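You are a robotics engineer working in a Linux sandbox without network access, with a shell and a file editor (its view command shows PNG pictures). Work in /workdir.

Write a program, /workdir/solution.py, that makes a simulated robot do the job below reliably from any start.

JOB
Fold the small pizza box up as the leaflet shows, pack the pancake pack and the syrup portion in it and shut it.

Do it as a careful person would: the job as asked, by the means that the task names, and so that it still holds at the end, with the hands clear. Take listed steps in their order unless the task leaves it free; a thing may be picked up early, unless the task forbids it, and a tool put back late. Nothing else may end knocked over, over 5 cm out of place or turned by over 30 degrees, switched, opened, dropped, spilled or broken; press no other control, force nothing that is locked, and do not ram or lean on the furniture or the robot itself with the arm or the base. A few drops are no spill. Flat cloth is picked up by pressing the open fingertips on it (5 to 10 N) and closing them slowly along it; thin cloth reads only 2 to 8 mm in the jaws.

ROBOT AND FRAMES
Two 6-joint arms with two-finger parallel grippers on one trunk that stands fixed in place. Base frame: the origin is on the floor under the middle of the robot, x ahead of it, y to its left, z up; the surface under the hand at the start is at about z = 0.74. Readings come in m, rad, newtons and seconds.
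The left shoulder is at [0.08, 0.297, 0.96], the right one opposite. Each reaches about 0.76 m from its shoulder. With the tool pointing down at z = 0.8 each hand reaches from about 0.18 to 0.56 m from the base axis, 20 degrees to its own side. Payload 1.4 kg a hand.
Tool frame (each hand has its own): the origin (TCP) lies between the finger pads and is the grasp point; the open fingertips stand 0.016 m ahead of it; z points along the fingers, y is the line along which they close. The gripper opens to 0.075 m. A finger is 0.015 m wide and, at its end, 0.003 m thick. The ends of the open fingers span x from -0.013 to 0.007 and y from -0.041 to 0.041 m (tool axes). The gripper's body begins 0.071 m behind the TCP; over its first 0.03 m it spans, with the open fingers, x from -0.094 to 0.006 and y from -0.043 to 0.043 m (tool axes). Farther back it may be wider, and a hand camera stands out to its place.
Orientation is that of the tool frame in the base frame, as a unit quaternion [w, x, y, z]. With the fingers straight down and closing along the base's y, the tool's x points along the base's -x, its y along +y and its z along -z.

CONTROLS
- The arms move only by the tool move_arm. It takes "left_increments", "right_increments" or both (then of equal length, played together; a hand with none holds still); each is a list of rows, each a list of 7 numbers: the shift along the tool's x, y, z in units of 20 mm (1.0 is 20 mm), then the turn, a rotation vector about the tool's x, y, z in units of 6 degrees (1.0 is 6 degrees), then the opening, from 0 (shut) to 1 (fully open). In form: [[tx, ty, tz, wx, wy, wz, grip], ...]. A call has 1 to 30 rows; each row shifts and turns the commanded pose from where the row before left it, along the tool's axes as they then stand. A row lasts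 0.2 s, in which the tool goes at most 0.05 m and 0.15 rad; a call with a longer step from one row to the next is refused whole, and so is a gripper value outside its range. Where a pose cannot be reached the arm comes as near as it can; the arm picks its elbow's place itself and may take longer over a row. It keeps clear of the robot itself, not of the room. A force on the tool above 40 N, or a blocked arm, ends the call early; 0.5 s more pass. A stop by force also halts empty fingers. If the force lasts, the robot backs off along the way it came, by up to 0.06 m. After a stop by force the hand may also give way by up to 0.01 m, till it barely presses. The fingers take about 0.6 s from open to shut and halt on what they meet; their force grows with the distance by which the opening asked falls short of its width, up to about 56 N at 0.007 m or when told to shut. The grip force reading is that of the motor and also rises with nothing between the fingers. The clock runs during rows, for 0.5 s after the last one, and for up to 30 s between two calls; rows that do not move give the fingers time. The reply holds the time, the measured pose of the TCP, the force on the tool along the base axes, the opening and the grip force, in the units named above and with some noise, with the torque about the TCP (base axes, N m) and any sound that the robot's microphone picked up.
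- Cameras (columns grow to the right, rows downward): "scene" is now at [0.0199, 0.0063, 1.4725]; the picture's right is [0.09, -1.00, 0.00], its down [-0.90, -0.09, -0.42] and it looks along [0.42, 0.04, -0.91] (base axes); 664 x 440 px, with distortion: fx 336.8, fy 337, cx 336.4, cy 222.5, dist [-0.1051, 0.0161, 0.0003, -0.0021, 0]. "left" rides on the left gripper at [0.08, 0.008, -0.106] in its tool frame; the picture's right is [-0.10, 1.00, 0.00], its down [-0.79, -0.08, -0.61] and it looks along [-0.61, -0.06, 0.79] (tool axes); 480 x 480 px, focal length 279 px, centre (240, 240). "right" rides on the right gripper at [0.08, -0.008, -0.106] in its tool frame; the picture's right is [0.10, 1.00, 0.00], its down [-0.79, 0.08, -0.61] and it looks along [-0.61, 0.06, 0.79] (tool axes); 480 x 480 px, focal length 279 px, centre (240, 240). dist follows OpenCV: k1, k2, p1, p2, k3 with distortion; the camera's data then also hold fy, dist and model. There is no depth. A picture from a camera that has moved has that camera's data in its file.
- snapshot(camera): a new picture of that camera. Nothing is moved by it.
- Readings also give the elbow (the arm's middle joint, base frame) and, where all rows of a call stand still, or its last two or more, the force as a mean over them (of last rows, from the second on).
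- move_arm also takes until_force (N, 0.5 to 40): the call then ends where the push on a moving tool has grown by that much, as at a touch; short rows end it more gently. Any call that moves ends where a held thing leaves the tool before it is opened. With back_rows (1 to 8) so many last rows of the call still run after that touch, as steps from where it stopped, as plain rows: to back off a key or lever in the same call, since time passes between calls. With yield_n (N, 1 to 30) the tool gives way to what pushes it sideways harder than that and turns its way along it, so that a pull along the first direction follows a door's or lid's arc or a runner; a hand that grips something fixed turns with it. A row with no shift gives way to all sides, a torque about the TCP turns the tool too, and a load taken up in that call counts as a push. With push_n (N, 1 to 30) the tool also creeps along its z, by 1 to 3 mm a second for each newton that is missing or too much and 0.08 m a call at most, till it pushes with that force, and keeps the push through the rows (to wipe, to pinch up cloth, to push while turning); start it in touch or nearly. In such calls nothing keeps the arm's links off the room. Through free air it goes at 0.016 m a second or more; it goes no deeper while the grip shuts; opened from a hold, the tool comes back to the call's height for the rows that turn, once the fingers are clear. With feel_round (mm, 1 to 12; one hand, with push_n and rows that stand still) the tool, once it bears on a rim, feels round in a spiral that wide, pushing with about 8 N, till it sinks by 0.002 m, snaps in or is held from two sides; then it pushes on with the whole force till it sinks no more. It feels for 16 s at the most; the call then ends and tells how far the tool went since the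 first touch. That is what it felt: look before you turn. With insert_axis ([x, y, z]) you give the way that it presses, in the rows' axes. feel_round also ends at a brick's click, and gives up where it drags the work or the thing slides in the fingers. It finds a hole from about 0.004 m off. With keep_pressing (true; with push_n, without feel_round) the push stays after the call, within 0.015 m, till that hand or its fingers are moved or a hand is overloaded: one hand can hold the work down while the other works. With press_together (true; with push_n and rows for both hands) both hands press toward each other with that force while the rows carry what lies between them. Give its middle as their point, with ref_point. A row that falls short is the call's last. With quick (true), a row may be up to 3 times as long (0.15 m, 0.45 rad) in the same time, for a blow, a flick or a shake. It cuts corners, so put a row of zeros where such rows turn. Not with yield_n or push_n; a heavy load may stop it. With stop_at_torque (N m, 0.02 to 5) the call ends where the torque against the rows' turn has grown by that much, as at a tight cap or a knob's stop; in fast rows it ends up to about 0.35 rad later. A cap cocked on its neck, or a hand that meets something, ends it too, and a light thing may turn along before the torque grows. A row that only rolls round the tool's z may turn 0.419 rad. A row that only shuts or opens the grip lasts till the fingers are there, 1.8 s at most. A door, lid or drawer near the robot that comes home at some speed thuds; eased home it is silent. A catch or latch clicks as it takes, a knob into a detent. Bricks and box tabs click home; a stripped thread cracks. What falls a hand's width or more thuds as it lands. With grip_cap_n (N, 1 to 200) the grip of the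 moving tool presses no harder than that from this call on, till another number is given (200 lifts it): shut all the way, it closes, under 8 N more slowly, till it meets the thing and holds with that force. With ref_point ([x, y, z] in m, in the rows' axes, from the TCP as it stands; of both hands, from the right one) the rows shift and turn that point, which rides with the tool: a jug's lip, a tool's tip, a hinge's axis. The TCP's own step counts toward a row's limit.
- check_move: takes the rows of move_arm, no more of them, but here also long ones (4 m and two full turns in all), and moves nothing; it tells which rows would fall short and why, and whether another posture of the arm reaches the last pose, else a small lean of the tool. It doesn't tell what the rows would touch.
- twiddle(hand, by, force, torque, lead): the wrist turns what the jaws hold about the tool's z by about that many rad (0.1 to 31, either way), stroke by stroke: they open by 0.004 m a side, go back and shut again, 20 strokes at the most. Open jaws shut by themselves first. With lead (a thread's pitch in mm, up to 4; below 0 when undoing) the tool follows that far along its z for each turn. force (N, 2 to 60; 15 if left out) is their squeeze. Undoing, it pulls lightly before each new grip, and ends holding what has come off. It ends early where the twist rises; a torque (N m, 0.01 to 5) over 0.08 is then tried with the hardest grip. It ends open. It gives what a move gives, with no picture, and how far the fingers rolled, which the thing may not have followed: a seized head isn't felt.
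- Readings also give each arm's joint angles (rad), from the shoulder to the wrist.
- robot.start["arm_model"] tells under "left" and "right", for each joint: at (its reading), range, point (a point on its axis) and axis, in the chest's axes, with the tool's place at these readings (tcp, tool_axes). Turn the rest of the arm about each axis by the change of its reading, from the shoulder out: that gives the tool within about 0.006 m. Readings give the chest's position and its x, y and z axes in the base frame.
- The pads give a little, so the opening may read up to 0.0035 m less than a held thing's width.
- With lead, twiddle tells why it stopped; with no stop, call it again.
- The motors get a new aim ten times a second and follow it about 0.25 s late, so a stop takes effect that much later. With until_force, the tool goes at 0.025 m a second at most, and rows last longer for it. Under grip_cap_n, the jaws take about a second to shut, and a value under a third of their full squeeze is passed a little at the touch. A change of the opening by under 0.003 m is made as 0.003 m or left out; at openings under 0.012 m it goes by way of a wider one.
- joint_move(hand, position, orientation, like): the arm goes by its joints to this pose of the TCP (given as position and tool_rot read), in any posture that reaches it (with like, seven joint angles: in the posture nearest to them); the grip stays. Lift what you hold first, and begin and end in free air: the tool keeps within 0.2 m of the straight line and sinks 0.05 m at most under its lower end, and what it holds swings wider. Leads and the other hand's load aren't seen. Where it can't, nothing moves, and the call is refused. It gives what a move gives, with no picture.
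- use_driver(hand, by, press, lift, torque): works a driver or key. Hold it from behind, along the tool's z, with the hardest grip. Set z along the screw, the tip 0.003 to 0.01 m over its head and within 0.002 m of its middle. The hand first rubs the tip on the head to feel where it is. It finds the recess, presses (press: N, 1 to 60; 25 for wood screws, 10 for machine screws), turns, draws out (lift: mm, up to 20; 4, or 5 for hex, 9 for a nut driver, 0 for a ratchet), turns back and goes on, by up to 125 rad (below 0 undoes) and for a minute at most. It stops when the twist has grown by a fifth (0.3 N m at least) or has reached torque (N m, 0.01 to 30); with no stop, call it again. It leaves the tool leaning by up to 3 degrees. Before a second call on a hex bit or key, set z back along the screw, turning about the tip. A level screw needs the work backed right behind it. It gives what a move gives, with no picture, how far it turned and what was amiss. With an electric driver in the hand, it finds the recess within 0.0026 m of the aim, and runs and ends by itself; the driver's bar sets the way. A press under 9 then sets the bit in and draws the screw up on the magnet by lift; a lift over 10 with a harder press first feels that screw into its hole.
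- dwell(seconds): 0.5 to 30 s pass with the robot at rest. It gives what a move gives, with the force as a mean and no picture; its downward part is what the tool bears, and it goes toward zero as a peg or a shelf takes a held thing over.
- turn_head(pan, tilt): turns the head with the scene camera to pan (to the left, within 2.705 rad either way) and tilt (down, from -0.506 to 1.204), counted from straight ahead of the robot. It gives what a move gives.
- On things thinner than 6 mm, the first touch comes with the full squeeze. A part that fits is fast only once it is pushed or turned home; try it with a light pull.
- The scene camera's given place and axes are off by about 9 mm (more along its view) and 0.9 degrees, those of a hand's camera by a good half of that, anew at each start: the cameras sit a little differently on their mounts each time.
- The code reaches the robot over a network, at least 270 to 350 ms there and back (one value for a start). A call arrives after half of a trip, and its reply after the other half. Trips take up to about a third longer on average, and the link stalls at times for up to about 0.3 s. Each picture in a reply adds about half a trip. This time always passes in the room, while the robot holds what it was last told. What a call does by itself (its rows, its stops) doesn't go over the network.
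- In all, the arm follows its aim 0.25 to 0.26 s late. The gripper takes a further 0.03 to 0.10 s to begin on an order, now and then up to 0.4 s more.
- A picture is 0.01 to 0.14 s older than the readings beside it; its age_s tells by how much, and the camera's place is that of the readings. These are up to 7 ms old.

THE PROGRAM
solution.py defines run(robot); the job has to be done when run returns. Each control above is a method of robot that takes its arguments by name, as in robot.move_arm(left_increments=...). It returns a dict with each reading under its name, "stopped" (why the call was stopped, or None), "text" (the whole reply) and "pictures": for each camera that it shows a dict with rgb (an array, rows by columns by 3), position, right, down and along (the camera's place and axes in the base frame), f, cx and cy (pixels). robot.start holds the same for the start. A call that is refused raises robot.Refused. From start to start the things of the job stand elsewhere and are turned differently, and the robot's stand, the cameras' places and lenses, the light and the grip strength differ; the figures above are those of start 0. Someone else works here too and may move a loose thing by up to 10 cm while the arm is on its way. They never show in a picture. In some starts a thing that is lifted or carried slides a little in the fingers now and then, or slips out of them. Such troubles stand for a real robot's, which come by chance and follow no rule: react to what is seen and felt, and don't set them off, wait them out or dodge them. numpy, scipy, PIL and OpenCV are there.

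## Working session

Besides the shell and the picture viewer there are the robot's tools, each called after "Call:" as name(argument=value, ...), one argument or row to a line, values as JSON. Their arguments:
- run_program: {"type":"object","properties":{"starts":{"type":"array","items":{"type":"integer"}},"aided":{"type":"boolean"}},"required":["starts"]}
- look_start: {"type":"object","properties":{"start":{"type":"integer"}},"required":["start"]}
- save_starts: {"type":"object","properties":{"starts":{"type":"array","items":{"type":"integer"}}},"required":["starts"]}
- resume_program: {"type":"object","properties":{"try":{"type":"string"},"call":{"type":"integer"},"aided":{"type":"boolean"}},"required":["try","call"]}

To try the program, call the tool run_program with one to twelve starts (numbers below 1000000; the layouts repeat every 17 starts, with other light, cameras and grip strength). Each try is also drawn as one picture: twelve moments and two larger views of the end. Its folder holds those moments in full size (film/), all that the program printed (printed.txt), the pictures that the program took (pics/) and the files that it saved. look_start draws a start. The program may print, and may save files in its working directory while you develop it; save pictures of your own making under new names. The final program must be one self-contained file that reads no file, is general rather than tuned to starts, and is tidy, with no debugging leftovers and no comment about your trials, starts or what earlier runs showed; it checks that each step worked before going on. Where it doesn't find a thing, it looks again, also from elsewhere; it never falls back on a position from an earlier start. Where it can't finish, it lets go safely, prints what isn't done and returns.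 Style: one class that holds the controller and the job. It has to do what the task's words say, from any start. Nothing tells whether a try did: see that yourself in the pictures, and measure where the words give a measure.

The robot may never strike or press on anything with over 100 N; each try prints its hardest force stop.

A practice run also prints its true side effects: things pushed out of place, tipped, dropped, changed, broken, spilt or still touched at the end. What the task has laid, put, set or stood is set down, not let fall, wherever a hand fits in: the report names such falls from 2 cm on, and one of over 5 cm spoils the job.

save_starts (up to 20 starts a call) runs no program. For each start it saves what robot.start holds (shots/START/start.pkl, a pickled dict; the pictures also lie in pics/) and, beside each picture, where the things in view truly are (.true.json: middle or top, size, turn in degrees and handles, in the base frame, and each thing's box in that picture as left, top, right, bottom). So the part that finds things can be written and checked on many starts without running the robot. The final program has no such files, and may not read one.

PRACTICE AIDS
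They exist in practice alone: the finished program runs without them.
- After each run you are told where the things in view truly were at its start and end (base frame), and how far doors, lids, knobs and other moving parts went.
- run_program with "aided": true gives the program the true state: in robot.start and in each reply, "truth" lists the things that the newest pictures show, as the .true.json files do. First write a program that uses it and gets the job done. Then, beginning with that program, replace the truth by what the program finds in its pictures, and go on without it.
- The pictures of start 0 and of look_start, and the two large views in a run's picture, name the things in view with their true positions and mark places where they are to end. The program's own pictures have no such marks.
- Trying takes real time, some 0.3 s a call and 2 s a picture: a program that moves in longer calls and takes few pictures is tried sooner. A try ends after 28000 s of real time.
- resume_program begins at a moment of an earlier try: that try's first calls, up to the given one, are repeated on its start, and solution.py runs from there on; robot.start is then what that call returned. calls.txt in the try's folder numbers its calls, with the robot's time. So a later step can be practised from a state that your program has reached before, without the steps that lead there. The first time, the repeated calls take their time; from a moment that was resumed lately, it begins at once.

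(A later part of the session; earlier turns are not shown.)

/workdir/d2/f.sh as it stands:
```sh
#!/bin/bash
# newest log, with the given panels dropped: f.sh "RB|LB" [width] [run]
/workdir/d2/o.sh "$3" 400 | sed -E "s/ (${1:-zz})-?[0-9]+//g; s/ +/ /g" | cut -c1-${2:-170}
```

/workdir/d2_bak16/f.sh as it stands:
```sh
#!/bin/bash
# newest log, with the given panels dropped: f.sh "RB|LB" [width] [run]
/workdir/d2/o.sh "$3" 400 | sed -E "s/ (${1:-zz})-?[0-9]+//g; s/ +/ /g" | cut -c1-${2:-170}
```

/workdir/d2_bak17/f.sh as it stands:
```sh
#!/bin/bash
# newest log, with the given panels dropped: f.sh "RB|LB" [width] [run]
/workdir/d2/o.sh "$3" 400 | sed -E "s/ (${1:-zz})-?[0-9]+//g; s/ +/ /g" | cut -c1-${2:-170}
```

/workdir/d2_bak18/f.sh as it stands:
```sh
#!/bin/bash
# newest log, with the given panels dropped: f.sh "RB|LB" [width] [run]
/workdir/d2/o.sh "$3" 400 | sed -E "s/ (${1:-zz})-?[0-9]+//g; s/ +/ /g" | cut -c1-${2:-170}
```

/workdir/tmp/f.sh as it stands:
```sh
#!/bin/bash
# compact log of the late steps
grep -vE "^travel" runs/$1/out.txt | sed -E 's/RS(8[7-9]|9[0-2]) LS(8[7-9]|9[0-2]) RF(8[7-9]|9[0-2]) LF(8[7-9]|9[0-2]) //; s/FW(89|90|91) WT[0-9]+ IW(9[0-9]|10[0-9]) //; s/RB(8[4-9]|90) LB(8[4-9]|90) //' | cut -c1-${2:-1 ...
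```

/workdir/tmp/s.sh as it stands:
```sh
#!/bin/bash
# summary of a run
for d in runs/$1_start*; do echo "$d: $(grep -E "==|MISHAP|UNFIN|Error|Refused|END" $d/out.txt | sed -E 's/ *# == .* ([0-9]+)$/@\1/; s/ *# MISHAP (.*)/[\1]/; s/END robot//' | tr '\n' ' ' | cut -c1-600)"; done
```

```bash
cd /workdir; cat d2/e_see.py d2/c_card.py
```

```text
    # ---- Seeing

    def camera(self, name, given, flaws, skew):
        """The true pose of a camera from the given one."""
        p, R = given
        if name in HANDS:
            c, C = self.mount[name]
            p, R = true_pose(name, flaws[name], p - R @ C.T @ c, R @ C.T)
            p, R = p + R @ c, R @ C
        return p + R @ skew[name][:3], R @ expm(skew[name][3:])

    def look(self, name):
        picture = self.robot.snapshot(camera=name)["pictures"][name]
        view = dict(picture, name=name, given=given_pose(picture))
        view["p"], view["R"] = self.camera(name, view["given"], self.flaws, self.skew)
        solids = []
        for hand in HANDS:
            (p, R), width = self.pose(hand), self.width(hand)
            solids += [p + (FINGER + width / 2 * Y) * (1, side, 1) @ R.T for side in (1, -1)] + [p + PALM @ R.T]
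            if self.laden(hand):
                solids.append(p + CUBE * (SIZES[self.wanted] / 2 + (8, 4, 16)) @ R.T)
            if hand != name:
                solids += [c + (r + (3 if link == 3 else -7)) * BALL for c, (link, *_, r) in zip(hull(hand, p, R, width), HULL)]
        if self.edge and name == "scene":
            solids.append(vec(90, 0, 845) + CUBE * (76, 420, 3))
        return develop(view, paint(view, solids), paint(view, slabs(self.box, self.angle) if self.edge else []))

    def survey(self):
        """Finds the flat blank with the arms out of the way. If its lid lies to the left, the job is done in mirror image."""
        flat = slabs(ROOM, self.angle)
        for pan, tilt in ((0.05, 1.12), (0.05, 0.95), (0.4, 1.1), (-0.3, 1.1)):
            self.reply = self.robot.turn_head(pan=pan, tilt=tilt)
            view = self.look("scene")
            pose = match(view, view["brown"], flat, TABLE_TOP, 600, np.arange(0, 360, 4))[1]
            (origin, axes), _, share, _ = align([dict(view)], pose, self.angle, dict(box=(30, 8), scene=(7, 0.7)), (6, 4, 3, 2, 2))
            if share > 0.6:
                mirrored = axes[0, 0] > 0
                self.box = origin, axes * vec(-1 if mirrored else 1, 1, 1)
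                self.front, self.back = HANDS[::-1] if mirrored else HANDS
                self.edge, self.leaflet = self.edge or find_edge(view), find_leaflet(view)
                return view
        raise Unfinished("the blank is not to be seen")

    def vantage(self, hand, target, swing, pitch, roll, distance):
        """The waypoint in the room from which a hand's camera has the target above its fingers."""
        ray = target - FOOT[hand]
        R = down(np.degrees(np.arctan2(ray[1], ray[0])) + swing, pitch, roll)
        return step(target - R @ (self.mount[hand][0] + distance * unit(vec(-0.35, 0, 1))), R, width=OPEN)

    def visit(self, hand, targets, way):
        """Brings a hand's camera to one of the targets from a given side, if there is room for that."""
        for distance, target in itertools.product((230, 280, 330), targets):
            goal = self.vantage(hand, target, *way, distance)
            rows = self.rows(hand, [goal], ROOM)
            if self.margin({hand: rows}) > 25 and self.clearance(hand, rows)[0] > 50:
                self.travel(hand, goal, ROOM)
                return True
        return False

    def tour(self, hand):
        """Pictures of the blank from many sides."""
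        targets = sorted((self.box[0] + self.box[1] @ vec(x, y, 0) for x in (0, 60, -60) for y in (-70, 20, 110, 200)),
                         key=lambda p: np.linalg.norm(p - FOOT[hand] * (0, 0.5, 1) - 400 * X))
        views = [self.look(hand) for way in VIEWPOINTS if self.visit(hand, targets, way)]
        self.park(hand)
        return views

    def calibrate(self, views):
        """Finds the arms' flaws and the cameras' skew that explain where the views show the blank and the fingertips."""
        doubt = np.r_[6, 6, 9, [0.011] * 3, [3.3, 3.3, 6, 0.006, 0.006, 0.005] * 2,
                      np.tile(np.r_[8, 3, 1.3, np.radians([0.5, 0.15, 0.3, 1.9, 1.7, 2.8]), 1, 1.1, 1.1], 2), 30, 30, 0.1]
        tips = {hand: (FINGERTIP + self.width(hand) / 2 * Y) * np.array([(1, 1, 1), (1, -1, 1)]) for hand in HANDS}
        mine = {name: [view for view in views if view["name"] == name] for name in ("scene", *HANDS)}

        def unpack(x):
            x = x * doubt
            flaws = {hand: USUAL_FLAWS[hand] + d for hand, d in zip(HANDS, x[18:42].reshape(2, 12))}
            return flaws, dict(zip(mine, x[:18].reshape(3, 6))), vec(*x[42:44], 0), expm(x[44] * Z)

        def predicted(name, given, flaws, skew, shift, spin):
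            p, R = self.camera(name, given, flaws, skew)
            return self.box[0] + (p - self.box[0] - shift) @ spin, spin.T @ R

        def tip_pixels(hand, skew):
            c, C = self.mount[hand]
            return project(dict(mine[hand][0], p=c + C @ skew[:3], R=C @ expm(skew[3:])), tips[hand])

        def sighted(view, first):
            if first and view["name"] in HANDS:
                swivel(view, self.box)
                align([view], self.box, self.angle, {view["name"]: (25, 8)}, (20, 14, 10))
            *_, share, information = align([view], self.box, self.angle, {view["name"]: (25, 8)}, (7, 5, 3, 2, 2))
            spread = np.linalg.inv(information[-7:, -7:] + np.diag(vec(*[100] * 3, 1, 1, 1, 0.4) ** -2))[:6, :6] / 3
            weight = np.linalg.cholesky(np.linalg.inv(spread + np.diag(vec(*[0.4] * 3, *[0.0012] * 3) ** 2))).T
            return *view["given"], view["p"], view["R"], weight * (share > 0.6)

        def misfits(x):
            model = unpack(x)
            errors = [(tip_pixels(hand, model[1][hand]) - seen[hand]).ravel() / 0.5 for hand in HANDS]
            for name, (c, C, p, R, weight) in sightings.items():
                c, C = predicted(name, (c, C), *model)
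                error = apply(weight, np.c_[c - p, logm(C @ R.swapaxes(1, 2))])
                errors.append((error / (1 + (error ** 2).sum(1, keepdims=True) / 25) ** 0.25).ravel())
            return np.concatenate(errors + [x])

        x = np.zeros(len(doubt))
        light = {hand: np.percentile([view["light"] for view in mine[hand]], 80, axis=0) for hand in HANDS}
        seen = {hand: [fingertip(light[hand], guess) for guess in tip_pixels(hand, np.zeros(6))] for hand in HANDS}
        for first in (True, False):
            for view in views:
                view["p"], view["R"] = predicted(view["name"], view["given"], *unpack(x))
            sightings = {name: columns([sighted(view, first) for view in mine[name]], 0, range(5)) for name in mine}
            fit = least_squares(misfits, x, max_nfev=12)
            x = fit.x
        self.debug = fit.fun
        self.flaws, self.skew, shift, spin = unpack(x)
        self.box = self.box[0] + shift, spin @ self.box[1]
        for hand in HANDS:
            self.aim[hand] = (*true_pose(hand, self.flaws[hand], *self.command[hand]), *self.aim[hand][2:])

    def clutter(self, view, but=None):
        """The pixels of the leaflet and of the things to pack."""
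        origin, axes, size = self.leaflet
        solids = [origin + CUBE * (size + 8) @ axes.T] + [p + SKINS[name] @ R.T for name, (p, R) in self.goods().items() if name != but]
        return cv2.dilate(paint(view, solids), np.ones((5, 5))) > 0

    def spot(self, name, view, pose, reach, in_box=False):
        """The score and the pose of a thing to pack in a view. It is warmer than the table, and both redder and paler than the card."""
        card, tint = paint(view, slabs(self.box, self.angle)), view["tint"]
        odd = np.where(cv2.dilate(card, np.ones((5, 5))), 0, (tint - 0.05) / 0.025)
        inside = (cv2.erode(card, np.ones((5, 5))) > 0) & np.isfinite(tint)
        if in_box and inside.any():
            odd[inside] = 8 * np.abs(tint[inside] / np.median(tint[inside]) - 1.05) - 3
        odd = np.float32(np.where(self.clutter(view, name), 0, np.nan_to_num(np.clip(odd, -1, 1))))
        for reach, turns in ((reach, np.arange(0, 180, 9)), (25, np.arange(-12, 13, 3))):
            score, pose = match(view, odd, [SKINS[name]], pose, reach, turns if SIZES[name][0] > SIZES[name][1] else [0])
        return score, pose

    def find(self, name, views):
        """Seeks a thing all over the table and in the box, looking from elsewhere while it doesn't show."""
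        self.things.pop(name, None)
        places = [(TABLE_TOP, 700)] + [(self.box, 110, True)] * self.locked
        lookouts = product([self.box[0]] * self.locked + [vec(420, y, TABLE) for y in (380, -380, 150, -150)], VIEWPOINTS[:2], HANDS)
        for target, way, hand in [(None, None, None)] + lookouts:
            if hand:
                self.park(self.other(hand))
                views = [self.look("scene"), self.look(hand)] if self.visit(hand, [target], way) else []
            score, (p, R) = max([(0, ROOM)] + [self.spot(name, view, *place) for view in views for place in places], key=lambda found: found[0])
            if score > 0.55:
                inside = (p - self.box[0]) @ self.box[1], self.box[1].T @ R
                if self.locked and (np.abs(inside[0] + SKINS[name] @ inside[1].T - 8 * Y) < (73, 77, 50)).all():
                    self.packed[name] = inside
                else:
                    self.things[name] = p, R
                return
        raise Unfinished(f"the {name} is not to be seen")

    def bent(self):
        """The creases that have been worked and are free to move."""
        fixed = [*LOCKED] * bool(self.locked or self.tray) + ["RB", "LB"] * ("BW" in self.worked) + ["RW", "LW"] * self.wings_in()
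        return [name for name in CREASES if name in self.worked and name not in fixed + ["BW"] * self.flap_in() + ["WT"]]

    def fit(self, views, expected, loose, start=None):
        """Fits the box to the views, searching through all angles of the loose creases. Returns how well it fits, the box and its angles."""
        spread = {name: 3 if name in self.bent() else 0.1 for name in CREASES} | dict.fromkeys(loose, 6) | {"WT": 0.5}
        spread.update(box=(25, 6), scene=(0.7, 0.07), left=(1.5, 0.4), right=(1.5, 0.4))
        box, angle, _, _ = align([dict(views[0])], start or self.box, expected, spread, (12, 8, 5, 3))
        for _ in range(2):
            for crease in loose:
                tried = angle[crease] + np.arange(-120, 120, 1.5 if crease in ("BW", "LID") else 3)
                tried = [a for a in tried if LEAST.get(crease, -3) <= a <= MOST.get(crease, 95)] or [expected[crease]]
                angle[crease] = max(tried, key=lambda a: evidence(views, box, angle | {crease: a}, crease) - min(abs(a - expected[crease]) / 4, 7))
            copies = [dict(view) for view in views]
            box, angle, share, _ = align(copies, box, angle, spread | {"box": (4, 1.5)}, (5, 3, 2, 2) if loose else (9, 5, 3, 2, 2))
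            if share > 0.93:
                break
        return share - 2 * np.mean([misfit(view, box, angle) for view in copies]), box, angle

    def perceive(self, views, loose):
        """Fits the box where it is expected. Failing that, seeks it all round, in the other shapes that it may have taken."""
        for view in views:
            view["clutter"] = self.clutter(view)
        best = self.fit(views, self.angle, loose)
        if best[0] < 0.85:
            shapes = LID_SHAPES if "BW" in self.bent() else FRONT_SHAPES if "FW" in self.bent() else []
            starts = []
            for shape in [{}] + shapes:
                angle = self.angle | shape
                found = match(views[0], np.where(views[0]["clutter"], 0, views[0]["brown"]), slabs(ROOM, angle), self.box, 170, np.arange(-42, 43, 6))[1]
                for box in (self.box, found):
                    box, fitted, share, _ = align([dict(views[0])], box, angle, dict.fromkeys(shape, 8) | dict(box=(25, 6), scene=(0.7, 0.07)), (10, 6, 4, 3))
                    starts.append((share - 2 * misfit(views[0], box, fitted), fitted, box))
            for (_, angle, box), creases in itertools.product(sorted(starts, key=lambda start: -start[0])[:3], (self.bent(), [])):
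                quality, *fit = self.fit(views, angle, creases, box)
                best = max(best, (quality - 0.04, *fit), key=lambda fit: fit[0])
                if best[0] > 0.85:
                    break
        return best

    def faces_box(self, hand):
        (p, R), (c, C) = self.pose(hand), self.mount[hand]
        local = (np.concatenate(slabs(self.box, self.angle)) - p - R @ c) @ R @ C
        return (np.abs(local[:, :2]).max(1) < 0.8 * local[:, 2]).mean() > 0.15

    def see(self, least=0.62, **guess):
        """Looks at the box and the things. The creases named have just been worked, and may stand near the angles given."""
        self.angle.update(guess)
        self.worked.update(guess)
        for _ in range(2):
            views = [self.look(name) for name in ("scene", *filter(self.faces_box, HANDS))]
            self.share, box, angle = self.perceive(views, [name for name in guess if name != "WT"])
            if self.share > 0.72:
                break
        if self.share < least:
            raise Mishap("the box is not as expected")
        self.box, self.angle = box, angle
        views += [self.look(hand) for hand in HANDS if self.wanted in self.things and not self.faces_box(hand)
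                  and np.linalg.norm(self.aim[hand][0] - self.things[self.wanted][0]) < 130]
        for name, pose in self.things.items():
            score, pose = max((self.spot(name, view, pose, 130) for view in views), key=lambda found: found[0])
            if score > 0.58:
                self.things[name] = pose
        return views

# ---- The blank. Its frame has x toward the right side, y toward the lid and z up from the table.
def mirrored(points):
    return [(-x, y) for x, y in reversed(points)]


def symmetric(points):
    return points + mirrored(points)


SIDE = [(81.5, -83.2), (132.1, -83.2), (132.1, 83.2), (81.5, 83.2)]
BACK_EAR = [(84.5, 83.2), (130.2, 83.2), (130.2, 123), (120, 142), (84.5, 142)]
FRONT_EAR = [(x, -y) for x, y in reversed(BACK_EAR)]
WING = [(77.2, 144), (88, 147.5), (98, 155), (109, 170), (119.5, 192), (119.5, 277), (77.2, 293)]
# For each panel: the one it hangs on, a point of its crease, the way it points when flat, and its outline.
PANELS = {
    "floor": (None, None, None, symmetric([(81.5, -86.5), (81.5, 86.5)])),
    "RS": ("floor", (81.5, 0), X, SIDE), "LS": ("floor", (-81.5, 0), -X, mirrored(SIDE)),
    "RF": ("RS", (0, -83.2), -Y, FRONT_EAR), "LF": ("LS", (0, -83.2), -Y, mirrored(FRONT_EAR)),
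    "RB": ("RS", (0, 83.2), Y, BACK_EAR), "LB": ("LS", (0, 83.2), Y, mirrored(BACK_EAR)),
    "FW": ("floor", (0, -86.5), -Y, symmetric([(82.5, -137.5), (82.5, -86.5)])),
    "WT": ("FW", (0, -137.5), -Y, symmetric([(78.5, -144.4), (78.5, -137.5)])),
    "IW": ("WT", (0, -144.4), -Y, symmetric([(27, -192.4), (28, -195.4), (60, -195.4), (61.5, -192.4), (75.5, -192.4), (78.5, -144.4)])),
    "BW": ("floor", (0, 86.5), Y, symmetric([(81.5, 86.5), (81.5, 137.6)])),
    "LID": ("BW", (0, 137.6), Y, symmetric([(77.2, 137.6), (77.2, 300.7)])),
    "RW": ("LID", (77.2, 0), X, WING), "LW": ("LID", (-77.2, 0), -X, mirrored(WING)),
    "FL": ("LID", (0, 300.7), Y, symmetric([(71, 300.7), (60, 343)]))}


def placements(angle, box):
    """Where each panel's flat coordinates go, as a shift and a rotation, for these crease angles."""
    placed = {"floor": box}
    for name, (parent, point, out, _) in PANELS.items():
        if parent:
            (t, R), p, Q = placed[parent], vec(*point, 1.5), turn(np.cross(out, Z), angle[name])
            placed[name] = t + R @ (p - Q @ p), R @ Q
    return placed


def scatter(outline, gap=14):
    """Points all over a convex outline."""
    corners = np.c_[outline, np.full(len(outline), 1.5)]
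    rim = np.concatenate([np.linspace(a, b, 2 + int(np.linalg.norm(b - a) / gap))[:-1] for a, b in zip(corners, np.roll(corners, -1, 0))])
    grid = np.mgrid[-140:140:2 * gap, -200:350:2 * gap, 1.5:2].reshape(3, -1).T
    return np.r_[rim, [p for p in grid if cv2.pointPolygonTest(np.float32(outline), p[:2], False) > 0] or rim[:1]]


CARD = {name: scatter(panel[3]) for name, panel in PANELS.items()}
```

```bash
cd /workdir; cp -r d2 d2_bak19; tmp/s.sh 131; tmp/f.sh 131_start27 200 | sed -n '/== packing the syrup/,$p' | head -80
```

```text
runs/131_start19: @2 @42 @95 @130 @176 @236 @303 @303 @357 @372 @387 @398 @415 [the way is blocked] @453 [the flap is outside]  1316 s, real 1667 s, cpu 209 s, calls 533 
runs/131_start20: @2 @38 @69 @103 @149 @208 @296 @296 @353 @369 @380 @393 @412 @427  1221 s, real 1588 s, cpu 200 s, calls 479 
runs/131_start21: @2 @44 @72 @95 @132 @179 @239 @239 @294 @309 @324 @339 @358 @372  1053 s, real 1436 s, cpu 187 s, calls 425 
runs/131_start23: @2 @42 @79 @102 @139 @206 @396 @396 @452 @467 @482 @493 @512 @527 [the lid has caught]  1474 s, real 1968 s, cpu 219 s, calls 584 
runs/131_start24: @2 @44 @65 @98 @143 @201 [the box is stuck] @333 @333 @390 @405 @420 @430 @447 @461 [the lid has caught]  1380 s, real 1876 s, cpu 247 s, calls 535 
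runs/131_start25: @2 @44 @74 @99 @132 @179 @241 @241 @296 @311 @326 @341 @360 [the syrup portion is not in the jaws] @383 [the flap is outside]  1152 s, real 1620 s, cpu 203 s, calls 474 
runs/131_start26: @2 @42 @63 @98 @133 @190 @249 @249 @309 @324 @339 @349 @369 @384 [the flap is outside]  1135 s, real 1521 s, cpu 181 s, calls 463 
runs/131_start27: @2 @42 @72 @100 @144 @204 @305 @305 @363 @378 @393 @403 @423 [the syrup portion won't go down] [the syrup portion won't go down] [the syrup portion won't go down] [the syrup portion won't go down] [the syrup portion won't go down] UNFINISHED packing the syrup portion failed again and again  1393 s, real 1866 s, cpu 242 s, calls 535 
runs/131_start28: @2 @45 @82 @113 @148 @204 @264 @264 @319 @334 @349 @360 @379 @393 [the lid has caught]  1177 s, real 1600 s, cpu 209 s, calls 470 
runs/131_start31: @1 @41 @88 @113 @157 @204 [a hand was stopped] [the way is blocked] @459 @459 @513 @528 @543 @554 @574 @588  1542 s, real 2072 s, cpu 272 s, calls 641 
  # == packing the syrup portion 423
   see[426] box[385 124] y173 BW28 RW64 LW64 FL63 sh0.99 ERR RB-5
  # found syr [-60 353 0] sT0.89 sB0.22 lT0.19 lB0.12 err1
   see[430] box[385 124] y173 BW28 RW64 LW64 FL63 sh1.00 ERR RB-5
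take[431] r[-59 354 7] e[1 1 1] F[0 0 1] w47/8 | box[385 124] y173 BW28 RW64 LW64 FL63  
carry[432] r[-58 353 90] e[2 0 -1] F[0 0 0] w47/7 | box[385 124] y173 BW28 RW64 LW64 FL63  
   see[437] box[385 124] y173 BW28 RW64 LW64 FL63 sh0.85 ERR RB-5 LW+29 syr358
carry[438] r[39 5 24] e[-4 -1 15] F[2 3 -7] w47/7 | box[385 124] y173 BW28 RW64 LW64 FL63  
  # MISHAP the syrup portion won't go down
  tight {'r syrup portion': -7}
   see[444] box[383 123] y174 BW28 RW64 LW64 FL63 sh0.99 ERR RB-5
   see[447] box[383 123] y174 BW28 RW64 LW64 FL63 sh1.00 ERR RB-5
   see[449] box[383 123] y174 BW28 RW64 LW64 FL63 sh1.00 ERR RB-5
  # found syr [-59 352 0] sT0.91 sB0.22 lT0.29 lB0.12 err1
   see[453] box[383 123] y174 BW28 RW64 LW64 FL63 sh0.99 ERR RB-5
take[454] r[-57 351 8] e[2 -1 2] F[1 0 0] w47/7 | box[383 123] y174 BW28 RW64 LW64 FL63  
carry[455] r[-57 351 89] e[2 -1 -2] F[0 0 1] w47/8 | box[383 123] y174 BW28 RW64 LW64 FL63  
   see[460] box[383 123] y174 BW28 RW64 LW64 FL63 sh0.86 ERR RB-5 syr358
carry[461] r[41 2 24] e[-2 -4 15] F[1 -2 -7] w47/8 | box[383 123] y174 BW28 RW64 LW64 FL63  
  # MISHAP the syrup portion won't go down
  tight {'r syrup portion': -7}
   see[466] box[381 123] y174 BW28 RW64 LW64 FL63 sh0.98 ERR RB-5 LW-5
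   see[469] box[381 123] y174 BW28 RW64 LW64 FL63 sh0.99 ERR RB-5
   see[471] box[381 123] y174 BW28 RW64 LW64 FL63 sh1.00 ERR RB-5
  # found syr [-57 352 0] sT0.89 sB0.22 lT0.29 lB0.12 err1
   see[475] box[381 123] y174 BW28 RW64 LW64 FL63 sh1.00 ERR RB-5
take[476] r[-56 350 8] e[2 -2 2] F[0 0 0] w47/7 | box[381 123] y174 BW28 RW64 LW64 FL63  
carry[477] r[-54 350 91] e[4 -2 0] F[0 0 2] w47/7 | box[381 123] y174 BW28 RW64 LW64 FL63  
   see[482] box[381 123] y174 BW28 RW64 LW64 FL63 sh0.92 ERR RB-5 syr359
carry[483] r[42 1 25] e[-1 -5 16] F[1 -1 -8] w47/7 | box[381 123] y174 BW28 RW64 LW64 FL63  
  # MISHAP the syrup portion won't go down
  tight {'r syrup portion': -7}
   see[488] box[379 122] y175 BW28 RW64 LW64 FL63 sh0.98 ERR RB-5
   see[491] box[379 122] y175 BW28 RW64 LW64 FL63 sh0.99 ERR RB-5
   see[493] box[379 122] y175 BW28 RW64 LW64 FL63 sh1.00 ERR RB-5
  # found syr [-56 351 0] sT0.89 sB0.23 lT0.26 lB0.12 err1
   see[497] box[379 122] y175 BW28 RW64 LW64 FL63 sh1.00 ERR RB-5
take[498] r[-54 350 8] e[2 -2 2] F[0 0 0] w47/7 | box[379 122] y175 BW28 RW64 LW64 FL63  
carry[499] r[-53 351 90] e[3 -1 -1] F[-1 -1 0] w47/7 | box[379 122] y175 BW28 RW64 LW64 FL63  
   see[504] box[379 122] y175 BW28 RW64 LW64 FL63 sh0.93 ERR RB-5 syr356
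carry[505] r[42 2 25] e[-1 -4 16] F[0 1 -6] w47/7 | box[379 122] y175 BW28 RW64 LW64 FL63  
  # MISHAP the syrup portion won't go down
  tight {'r syrup portion': -7}
   see[510] box[378 121] y175 BW28 RW64 LW64 FL63 sh0.98 ERR RB-5
   see[513] box[378 121] y175 BW28 RW64 LW64 FL63 sh0.99 ERR RB-5
   see[515] box[378 121] y175 BW28 RW64 LW64 FL63 sh1.00 ERR RB-5
  # found syr [-55 351 0] sT0.91 sB0.23 lT0.29 lB0.12 err2
   see[519] box[378 121] y175 BW28 RW64 LW64 FL63 sh0.99 ERR RB-5
take[520] r[-53 348 9] e[2 -3 3] F[0 -1 0] w47/7 | box[378 121] y175 BW28 RW64 LW64 FL63  
carry[521] r[-53 348 92] e[3 -3 1] F[0 0 2] w47/7 | box[378 121] y175 BW28 RW64 LW64 FL63  
   see[526] box[378 121] y175 BW28 RW64 LW64 FL63 sh0.94 ERR RB-5 syr359
carry[527] r[42 1 25] e[-1 -5 16] F[0 1 -7] w47/7 | box[378 121] y175 BW28 RW64 LW64 FL63  
  # MISHAP the syrup portion won't go down
  tight {'r syrup portion': -7}
   see[532] box[377 121] y175 BW28 RW64 LW64 FL63 sh0.96 
   see[535] box[377 121] y175 BW28 RW64 LW64 FL63 sh0.99 
UNFINISHED packing the syrup portion failed again and again
END robot 1393 s, real 1866 s, cpu 242 s, calls 535
```

```bash
cd /workdir; cat d2/y_dev.py; sed -n 1,60p d2/a_geom.py
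```

```text
import pickle,time
np.set_printoptions(precision=0,suppress=True,linewidth=200)
SHORT={'right side':'RS','left side':'LS','right front ear':'RF','left front ear':'LF','right back ear':'RB','left back ear':'LB','front wall':'FW','wall top':'WT','inner wall':'IW','back wall':'BW','lid':'LID','right lid wing':'RW','left lid wing':'LW','lid flap':'FL'}
def out(*a): open('out.txt','a').write(' '.join(map(str,a)).replace('. ',' ').replace('.]',']').replace('np.float64','').replace('np.int64','')+'\n')
def I(v): return '['+' '.join(str(int(round(x))) for x in v)+']'
QUIET=True
CAMS=('scene','left','right')
class Dev(PizzaBoxJob):
    def __init__(s,robot):
        s.logs=[]; s.T={k:0 for k in SHORT.values()}; s.tr={}; s.ncall=0; s.fresh=set(); s.front,s.back=HANDS
        class Rb:
            start=robot.start if len(robot.start.get('pictures',()))==3 else pickle.load(open('/workdir/shots/15/start.pkl','rb')); Refused=robot.Refused
            def __getattr__(_,k):
                def f(**a):
                    r=getattr(robot,k)(**a); s.ncall+=1; s.absorb(r); s.last=r; return r
                return f
        s.absorb(robot.start)
        PizzaBoxJob.__init__(s,Rb())
    def absorb(s,r):
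        s.fresh=set()
        for t in r.get('truth') or []:
            n=t['name'].replace('small pizza box ',''); s.tr[n]=t; s.fresh.add(SHORT.get(n,n))
            if n in SHORT: s.T[SHORT[n]]=t['now']
    def trueangles(s):
        sw={'RS':'LS','RF':'LF','RB':'LB','RW':'LW'}; sw.update({v:k for k,v in sw.items()})
        return dict(s.T) if s.front=='left' else {sw.get(k,k):v for k,v in s.T.items()}
    def truebox(s):
        t=s.tr['small pizza box']; return vec(t['centre'][0]*1000,t['centre'][1]*1000,TABLE),turn(Z,t['yaw'])*(1 if s.front=='left' else vec(-1,1,1))
    def memo(s): return pickle.loads(pickle.dumps({k:v for k,v in vars(s).items() if k not in('robot','logs','reply','last') and not callable(v)}))
    def look(s,name):
        v=PizzaBoxJob.look(s,name)
        s.logs.append(dict(cam=name,n=s.ncall,pic=s.last['pictures'][name],r={k:x for k,x in s.reply.items() if k not in('pictures','truth','arm_model','text')},memo=s.memo()))
        return v
    def calibrate(s,views):
        PizzaBoxJob.calibrate(s,views)
        if not s.tr: return
        c,C=s.truebox(); Q=s.box[1]@C.T; s.gauge=(s.box[0]-Q@c,Q); out('gauge',I(s.box[0]-c),'chi2 %.1f'%(s.debug**2).mean(),len(views))
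    def mapped(s,p,R): return s.gauge[0]+s.gauge[1]@p,s.gauge[1]@R
    def truething(s,n): t=s.tr[n]; return s.mapped(vec(t['centre'][0]*1000,t['centre'][1]*1000,TABLE),turn(Z,t['yaw']))
    def see(s,least=.62,**guess):
        s.angle.update(guess); s.worked.update(guess); s.guess=guess; k=len(s.logs); was=s.box[0]
        try: views=PizzaBoxJob.see(s,least,**guess)
        except Mishap: out('   see[%d]'%s.ncall,s.state(),'sh%.2f'%s.share,'ERR lost'); raise
        fr=set().union(*[l['memo']['fresh'] for l in s.logs[k:]]); s.logs.append(dict(n=s.ncall,memo=s.memo(),r=s.logs[-1]['r'],seen=1)); bad=''
        if s.tr:
            if s.front!='left': fr={ {'R':'L','L':'R'}[k[0]]+k[1] if k in('RS','LS','RF','LF','RB','LB','RW','LW') else k for k in fr}
            box=s.mapped(*s.truebox()); A=s.trueangles(); d=(s.box[0]-box[0])@box[1]; Q=box[1].T@s.box[1]; dy=np.degrees(np.arctan2(Q[1,0],Q[0,0]))
            e={k:s.angle[k]-A[k] for k in A if k in fr}
            if 'IW' in e: e['IW']+=s.angle['WT']-A['WT']
            e.pop('WT',0); bad=' '.join('%s%+d'%kv for kv in e.items() if abs(kv[1])>5)
            if 'small pizza box' in fr and (np.abs(d).max()>3 or abs(dy)>1.2): bad+=' d%s y%.1f'%(I(d[:2]),dy)
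            for n in s.things:
                d=np.linalg.norm(s.things[n][0]-s.truething(n)[0])
                if n in fr and d>12: bad+=' %s%d'%(n[:3],d)
        if np.linalg.norm(was-s.box[0])>12: bad+=' MOVED%d'%np.linalg.norm(was-s.box[0])
        if guess or bad or s.share<.8: out('   see[%d]'%s.ncall,s.state() if s.tr else ' '.join('%s%.0f'%(k,v) for k,v in s.angle.items() if abs(v)>3),'sh%.2f'%s.share,'ERR '+bad if bad else '')
        return views
    def spot(s,name,view,pose,reach,in_box=False):
        r=PizzaBoxJob.spot(s,name,view,pose,reach,in_box)
        if reach!=130: s.spots=getattr(s,'spots',[])+['%s%s%.2f'%(view['name'][0],'B' if in_box else 'T',r[0])]
        return r
    def find(s,name,views):
        s.spots=[]; PizzaBoxJob.find(s,name,views); p=s.goods()[name][0]
        out('  # inbox' if name in s.packed else '  # found',name[:3],I((p-s.box[0])@s.box[1]),' '.join(s.spots),'err%d'%np.linalg.norm(p-s.truething(name)[0]) if name in s.tr and hasattr(s,'gauge') else '')
    def state(s):
        t=s.tr.get('small pizza box')
        if not t: return ''
        return 'box%s y%.0f%s '%(I(s.truebox()[0][:2]),t['yaw'],' t%s z%s'%(t['tilt'],t['centre'][2]) if t['tilt'] else '')+' '.join('%s%.0f'%(k,v) for k,v in s.trueangles().items() if abs(v)>1.9)
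    def note(s,*a): out('  #',*a)
    def audit(s,rows):
        m=s.margins(rows); bad={('%s %s'%(k[0][0],k[1]) if k!='arms' else k):int(v) for k,v in m.items() if v<5}
        if bad: out('  tight',bad)
    def show(s,rows,tag,halted):
        r=s.reply; s.logs.append(dict(tag=tag,n=s.ncall,memo=s.memo(),r={k:v for k,v in r.items() if k not in('pictures','truth','text')}))
        if tag in('','travel') and not halted and 'heard' not in r: return
        o='%s[%d]'%(tag,s.ncall); c,B=s.box
        for h in rows:
            p,R=s.pose(h); o+=' %s%s e%s F%s'%(h[0],I((p-c)@B),I((p-s.aim[h][0])@B),I(-vec(*r[h+'_ft_force'])@B))
            if s.width(h)>.5: o+=' w%.0f/%.0f'%(s.width(h),r[h+'_finger_force'])
            e=np.degrees(logm(R@s.aim[h][1].T))@B
            if abs(e).max()>2.5: o+=' r'+I(e)
        ex=[(k[:25],str(r[k])[:70]) for k in r if k not in s.robot.start and not any(w in k for w in('allow','mean','so far','truth','stopped'))]
        out(o,'|',s.state(),ex or '',(r['stopped'] or '')[:70])
    def resume(s,run,n):
        import glob
        l=[l for l in pickle.load(open(sorted(glob.glob('/workdir/runs/%s*/log.pkl'%run),key=len)[0],'rb')) if l['n']<=n][-1]
        vars(s).update(l['memo']); s.worked=l['memo'].get('worked') or {k for k,v in s.angle.items() if abs(v)>2.5}; s.calibrated=True; s.locked=bool(s.locked); s.shut=False; s.angle={k:float(v) for k,v in s.angle.items()}; s.inset=l['memo'].get('inset',19); s.nip=l['memo'].get('nip',0); s.clicks=getattr(s,'clicks',0); s.wanted=getattr(s,'wanted',None); s.ncall=n; s.reply=l['r']
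    def save(s): pickle.dump(s.logs,open('log.pkl','wb'))
def run(robot):
    j=Dev(robot); t=time.time()
    try: experiment(j)
    except Unfinished as e: out('UNFINISHED',e)
    except Exception: import traceback; out(''.join(traceback.format_exc().splitlines(True)[-9:]))
    finally: out('END robot %.0f s, real %.0f s, cpu %.0f s, calls %d'%(j.reply['time_s'],time.time()-t,time.process_time(),j.ncall)); j.save()
    if QUIET:
        try: j.show=j.audit=j.note=lambda *a:0; j.let_go(); robot.turn_head(pan=2.5,tilt=-.4)
        except Exception: pass
"""Folds a small pizza box, packs it and shuts it. Lengths are in mm, angles in degrees unless named rad."""
import collections
import contextlib
import itertools
import re

import cv2
import numpy as np
from scipy.optimize import least_squares
from scipy.sparse import coo_matrix
from scipy.sparse.csgraph import dijkstra
from scipy.spatial import cKDTree
from scipy.spatial.transform import Rotation

X, Y, Z = np.eye(3)
TABLE = 740.0


def vec(*v):
    return np.array(v, float)


def unit(v):
    return v / (np.linalg.norm(v, axis=-1, keepdims=True) + 1e-12)


def expm(rad):
    return Rotation.from_rotvec(np.reshape(rad, (-1, 3))).as_matrix().reshape(*np.shape(rad), 3)


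def logm(R):
    return Rotation.from_matrix(R).as_rotvec()


def turn(axis, deg):
    return expm(np.multiply.outer(np.radians(deg), axis))


def wrap(deg):
    return (deg + 180) % 360 - 180


def down(heading, pitch=0, roll=0):
    """Tool axes with the fingers down, leaning by pitch toward heading and by roll to its left."""
    return turn(Z, heading) @ turn(Y, -pitch) @ turn(X, roll) @ np.diag([-1.0, 1, -1])


def apply(R, v):
    return (R @ v[..., None])[..., 0]


# ---- The arms. Joint angles are counted from: upper arm upright, forearm and tool straight ahead.
FOOT = {"left": vec(60, 300, 960), "right": vec(60, -300, 960)}
SHOULDER, UPPER, FORE, WRIST = vec(20, 0, 0), vec(0, 0, 264), vec(245, 0, 60), vec(74, 0, 0)
HAND = vec(44, 0, 182.3)  # from the wrist to between the fingertips, in tool axes
TIP = vec(0, 0, 16)  # from the TCP to the same place
TOOL_AHEAD = np.array([[0.0, 0, 1], [0, 1, 0], [-1, 0, 0]])
LIMITS = np.radians([[-145, -88, -88, -88, -88, -118], [145, 118, 85, 88, 88, 118]])
STIFFNESS = vec(80, 80, 80, 10, 10, 10) * 1000  # N mm per rad
# Spheres round the arm: link (upper arm, forearm, wrist, hand from the fingertips), centre, radius.
```

```bash
cd /workdir; ls runs/131_start27/pics | tail -60 | head -60 | tr '\n' ' '; ls runs/131_start27/film; tmp/f.sh 131_start27 200 | sed -n '/== packing the pan/,/== packing the syr/p'; grep -n "BERTHS\|SIZES =\|SOFT_GRIP =" d2/*.py | head; sed -n 60,147p d2/a_geom.py
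```

```text
504_left.json 504_left.png 505_right.json 505_right.png 510_scene.json 510_scene.png 511_left.json 511_left.png 513_scene.json 513_scene.png 514_left.json 514_left.png 515_scene.json 515_scene.png 516_left.json 516_left.png 518_scene.json 518_scene.png 519_left.json 519_left.png 520_right.json 520_right.png 525_scene.json 525_scene.png 526_left.json 526_left.png 527_right.json 527_right.png 532_scene.json 532_scene.png 533_left.json 533_left.png 535_scene.json 535_scene.png 536_left.json 536_left.png 537_scene.json 537_scene.png 538_left.json 538_left.png 540_scene.json 540_scene.png 541_left.json 541_left.png 542_right.json 542_right.png 547_scene.json 547_scene.png 548_left.json 548_left.png 549_right.json 549_right.png 554_scene.json 554_scene.png 555_left.json 555_left.png 557_scene.json 557_scene.png 558_left.json 558_left.png 00_0s.png
01_403s.png
02_618s.png
03_844s.png
04_956s.png
05_1072s.png
06_1151s.png
07_1218s.png
08_1270s.png
09_1335s.png
10_1366s.png
11_1399s.png
  # == packing the pancake pack 403
  # place -37 -> 18 cost 0 [ 0  0 -1]
slide[405] l[6 -78 29] e[10 -3 -1] F[-2 0 -5] w9/21 | box[385 124] y173 BW27 RW64 LW64 FL63  
   see[407] box[385 124] y173 BW27 RW64 LW64 FL63 sh1.00 ERR RB-5
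   see[411] box[385 124] y173 BW28 RW64 LW64 FL63 sh1.00 ERR RB-5
  # found pan [-49 -355 0] sT0.85 sB0.10 lT0.85 lB0.17 err4
take[415] l[-47 -355 7] e[2 1 1] F[0 1 0] w52/5 | box[385 124] y173 BW28 RW64 LW64 FL63  
carry[416] l[-46 -354 85] e[3 1 -6] F[0 -2 2] w52/6 | box[385 124] y173 BW28 RW64 LW64 FL63  
   see[419] box[385 124] y173 BW28 RW64 LW64 FL63 sh1.00 ERR RB-5 pan369
carry[420] l[-25 11 8] e[5 0 -1] F[0 -1 -2] w52/5 | box[385 124] y173 BW28 RW64 LW64 FL63  
leave[421] l[-27 12 102] e[3 1 -2] F[4 -1 1] w62/0 | box[385 124] y173 BW28 RW64 LW64 FL63  
   see[423] box[385 124] y173 BW28 RW64 LW64 FL63 sh0.95 ERR RB-5
  # inbox pan [-23 18 0] sT0.24 sB0.56 lT0.19 lB0.80 err5
  # == packing the syrup portion 423
d2/b_path.py:58:TRAY_GRIP, SOFT_GRIP = 20, 5  # newtons
d2/c_vision.py:287:SIZES = {"pancake pack": vec(115, 52, 22), "syrup portion": vec(48, 48, 18)}
d2/c_vision.py:291:BERTHS = {"pancake pack": (vec(-30, 11, 0), (90, -90)), "syrup portion": (vec(43, 6, 0), (180, 0))}
d2/g_job.py:285:        return max([BERTHS[name][0]] + [vec(x, y, 0) for x in (40, -40) for y in (-32, 42)], key=room)
d2/g_job.py:295:        return Way(hand, make, product((0, 10, -10, 20, -20), range(0, 360, 180 if size[0] > size[1] else 45), BERTHS[name][1]))
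# Spheres round the arm: link (upper arm, forearm, wrist, hand from the fingertips), centre, radius.
ARM = [(0, 0, 0, 60, 48), (0, 0, 0, 160, 48), (0, 4, 0, 278, 61), (1, 32, 0, 54, 45), (1, 101, 0, 53, 48), (1, 182, 0, 67, 57),
       (1, 242, 0, 60, 50), (2, 34, 0, 10, 40), (2, 62, 0, 56, 46), (2, 55, 0, 8, 46)]
GUARD = np.array(ARM + [(3, -51, 0, -143, 33), (3, -25, 0, -88, 51), (3, -81, 55, -86, 9), (3, -81, -55, -86, 9), (3, 76, 0, -140, 20),
                        (3, -11, 27, -37, 19), (3, -11, -27, -37, 19)], float)  # as the robot sees it when it keeps clear of itself
HULL = np.array(ARM + [(3, -46, 0, -150, 35), (3, -48, 0, -112, 32), (3, -90, 30, -104, 18), (3, -90, -30, -104, 18), (3, -45, 32, -102, 15),
                       (3, -45, -32, -102, 15), (3, -5, 32, -100, 13), (3, -5, -32, -100, 13), (3, 88, 0, -131, 25), (3, 40, 0, -142, 12),
                       (3, -20, 0, -68, 20)], float)
FINGERS = np.array([(0, 1, -6, 7), (-6, 4, -28, 11), (-14, 8, -52, 16), (-42, 16, -84, 12)], float)  # from the jaw's face
RADII = np.r_[HULL[:, 4], FINGERS[:, 3], FINGERS[:, 3]]


def forward(hand, q):
    """Places and axes of the four links, and the joints' points and axes, for joint angles q (rad)."""
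    about = lambda axis, i: expm(q[..., i, None] * axis)
    trunk = about(Z, 0)
    upper = trunk @ about(Y, 1)
    fore = upper @ about(Y, 2)
    wrist = fore @ about(Y, 3)
    tool = wrist @ about(Z, 4) @ about(X, 5) @ TOOL_AHEAD
    p1 = FOOT[hand] + trunk @ SHOULDER
    p2 = p1 + upper @ UPPER
    p3 = p2 + fore @ FORE
    p4 = p3 + wrist @ WRIST
    links = [(p1, upper), (p2, fore), (p3, wrist), (p4 + tool @ HAND, tool)]
    points = np.stack([FOOT[hand] + 0 * p1, p1, p2, p3, p4, p4], -2)
    axes = np.stack([trunk[..., 2]] + [trunk[..., 1]] * 3 + [wrist[..., 2], tool[..., 2]], -2)
    return links, points, axes


def inverse(hand, p, R):
    """Joint angles (rad) for a fingertip pose, and how many mm the stretched arm has to spare."""
    w = p - R @ HAND - FOOT[hand]
    q1 = np.arctan2(w[..., 1], w[..., 0])
    M = expm(-q1[..., None] * Z) @ R @ TOOL_AHEAD.T
    pitch = np.arctan2(-M[..., 2, 0], M[..., 0, 0])
    r = np.hypot(w[..., 0], w[..., 1]) - SHOULDER[0] - WRIST[0] * np.cos(pitch)
    z = w[..., 2] + WRIST[0] * np.sin(pitch)
    a, b, d = UPPER[2], np.linalg.norm(FORE), np.hypot(r, z)
    q2 = np.arctan2(r, z) - np.arccos(np.clip((a * a + d * d - b * b) / (2 * a * d), -1, 1))
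    q3 = np.arccos(np.clip((d * d - a * a - b * b) / (2 * a * b), -1, 1)) - np.arctan2(FORE[0], FORE[2])
    q5, q6 = np.arcsin(np.clip(M[..., 1, 0], -1, 1)), np.arctan2(-M[..., 1, 2], M[..., 1, 1])
    return np.stack([q1, q2, q3, pitch - q2 - q3, q5, q6], -1), a + b - d


def wound_up(hand, q, wrench):
    """The joint angles to command so that the soft arm, held at q, bears on the work with this force and moment."""
    (*_, (tip, _)), points, axes = forward(hand, q)
    return q + (apply(np.cross(axes, tip[..., None, :] - points), wrench[..., :3]) + apply(axes, wrench[..., 3:])) / STIFFNESS


def centres(links, spheres):
    return [links[int(s[0])][0] + links[int(s[0])][1] @ s[1:4] for s in spheres]


def guard(hand, q):
    return np.stack(centres(forward(hand, q)[0], GUARD), -2)


def hull(hand, p, R, width):
    """The centres of the spheres round the arm and its fingers."""
    balls = centres(forward(hand, inverse(hand, p, R)[0])[0][:3] + [(p, R)], HULL)
    balls += [p + R @ (s[:3] * (1, side, 1)) + R[..., 1] * side * np.asarray(width)[..., None] / 2 for side in (1, -1) for s in FINGERS]
    return np.stack(balls, -2)


# An arm's flaws are the shifts of its foot, its joints' readings (rad) and its fingertips. Besides, it leans and sags.
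USUAL_FLAWS = {hand: np.r_[2, -2 * side, -0.8, np.radians([0, -0.5, 0.55, 0, 0, 0]), 0, 0, 0] for hand, side in (("left", 1), ("right", -1))}
LEAN, SAG = turn(Y, -0.88), np.radians([0, 0.25, 0.05, 0.53, 0.64, 1.72]) / 1000


def sag(hand, q):
    (*_, (p, R)), points, axes = forward(hand, q)
    return SAG * (np.cross((p + R @ vec(-30, 0, -110))[..., None, :] - points, -9.81 * Z) * axes).sum(-1)


def true_pose(hand, flaws, p, R):
    """Where the fingertips truly are when they are read at this pose."""
    q = inverse(hand, p, R)[0]
    p, R = forward(hand, q + flaws[3:9] + sag(hand, q))[0][3]
    return FOOT[hand] + flaws[:3] + (p + R @ flaws[9:] - FOOT[hand]) @ LEAN.T, LEAN @ R


def motor_angles(hand, flaws, p, R):
    """The joint readings at which the fingertips truly have this pose, and the reach to spare."""
    R = LEAN.T @ R
    q, spare = inverse(hand, FOOT[hand] + (p - FOOT[hand] - flaws[:3]) @ LEAN - R @ flaws[9:], R)
    return q - flaws[3:9] - sag(hand, q), spare
```

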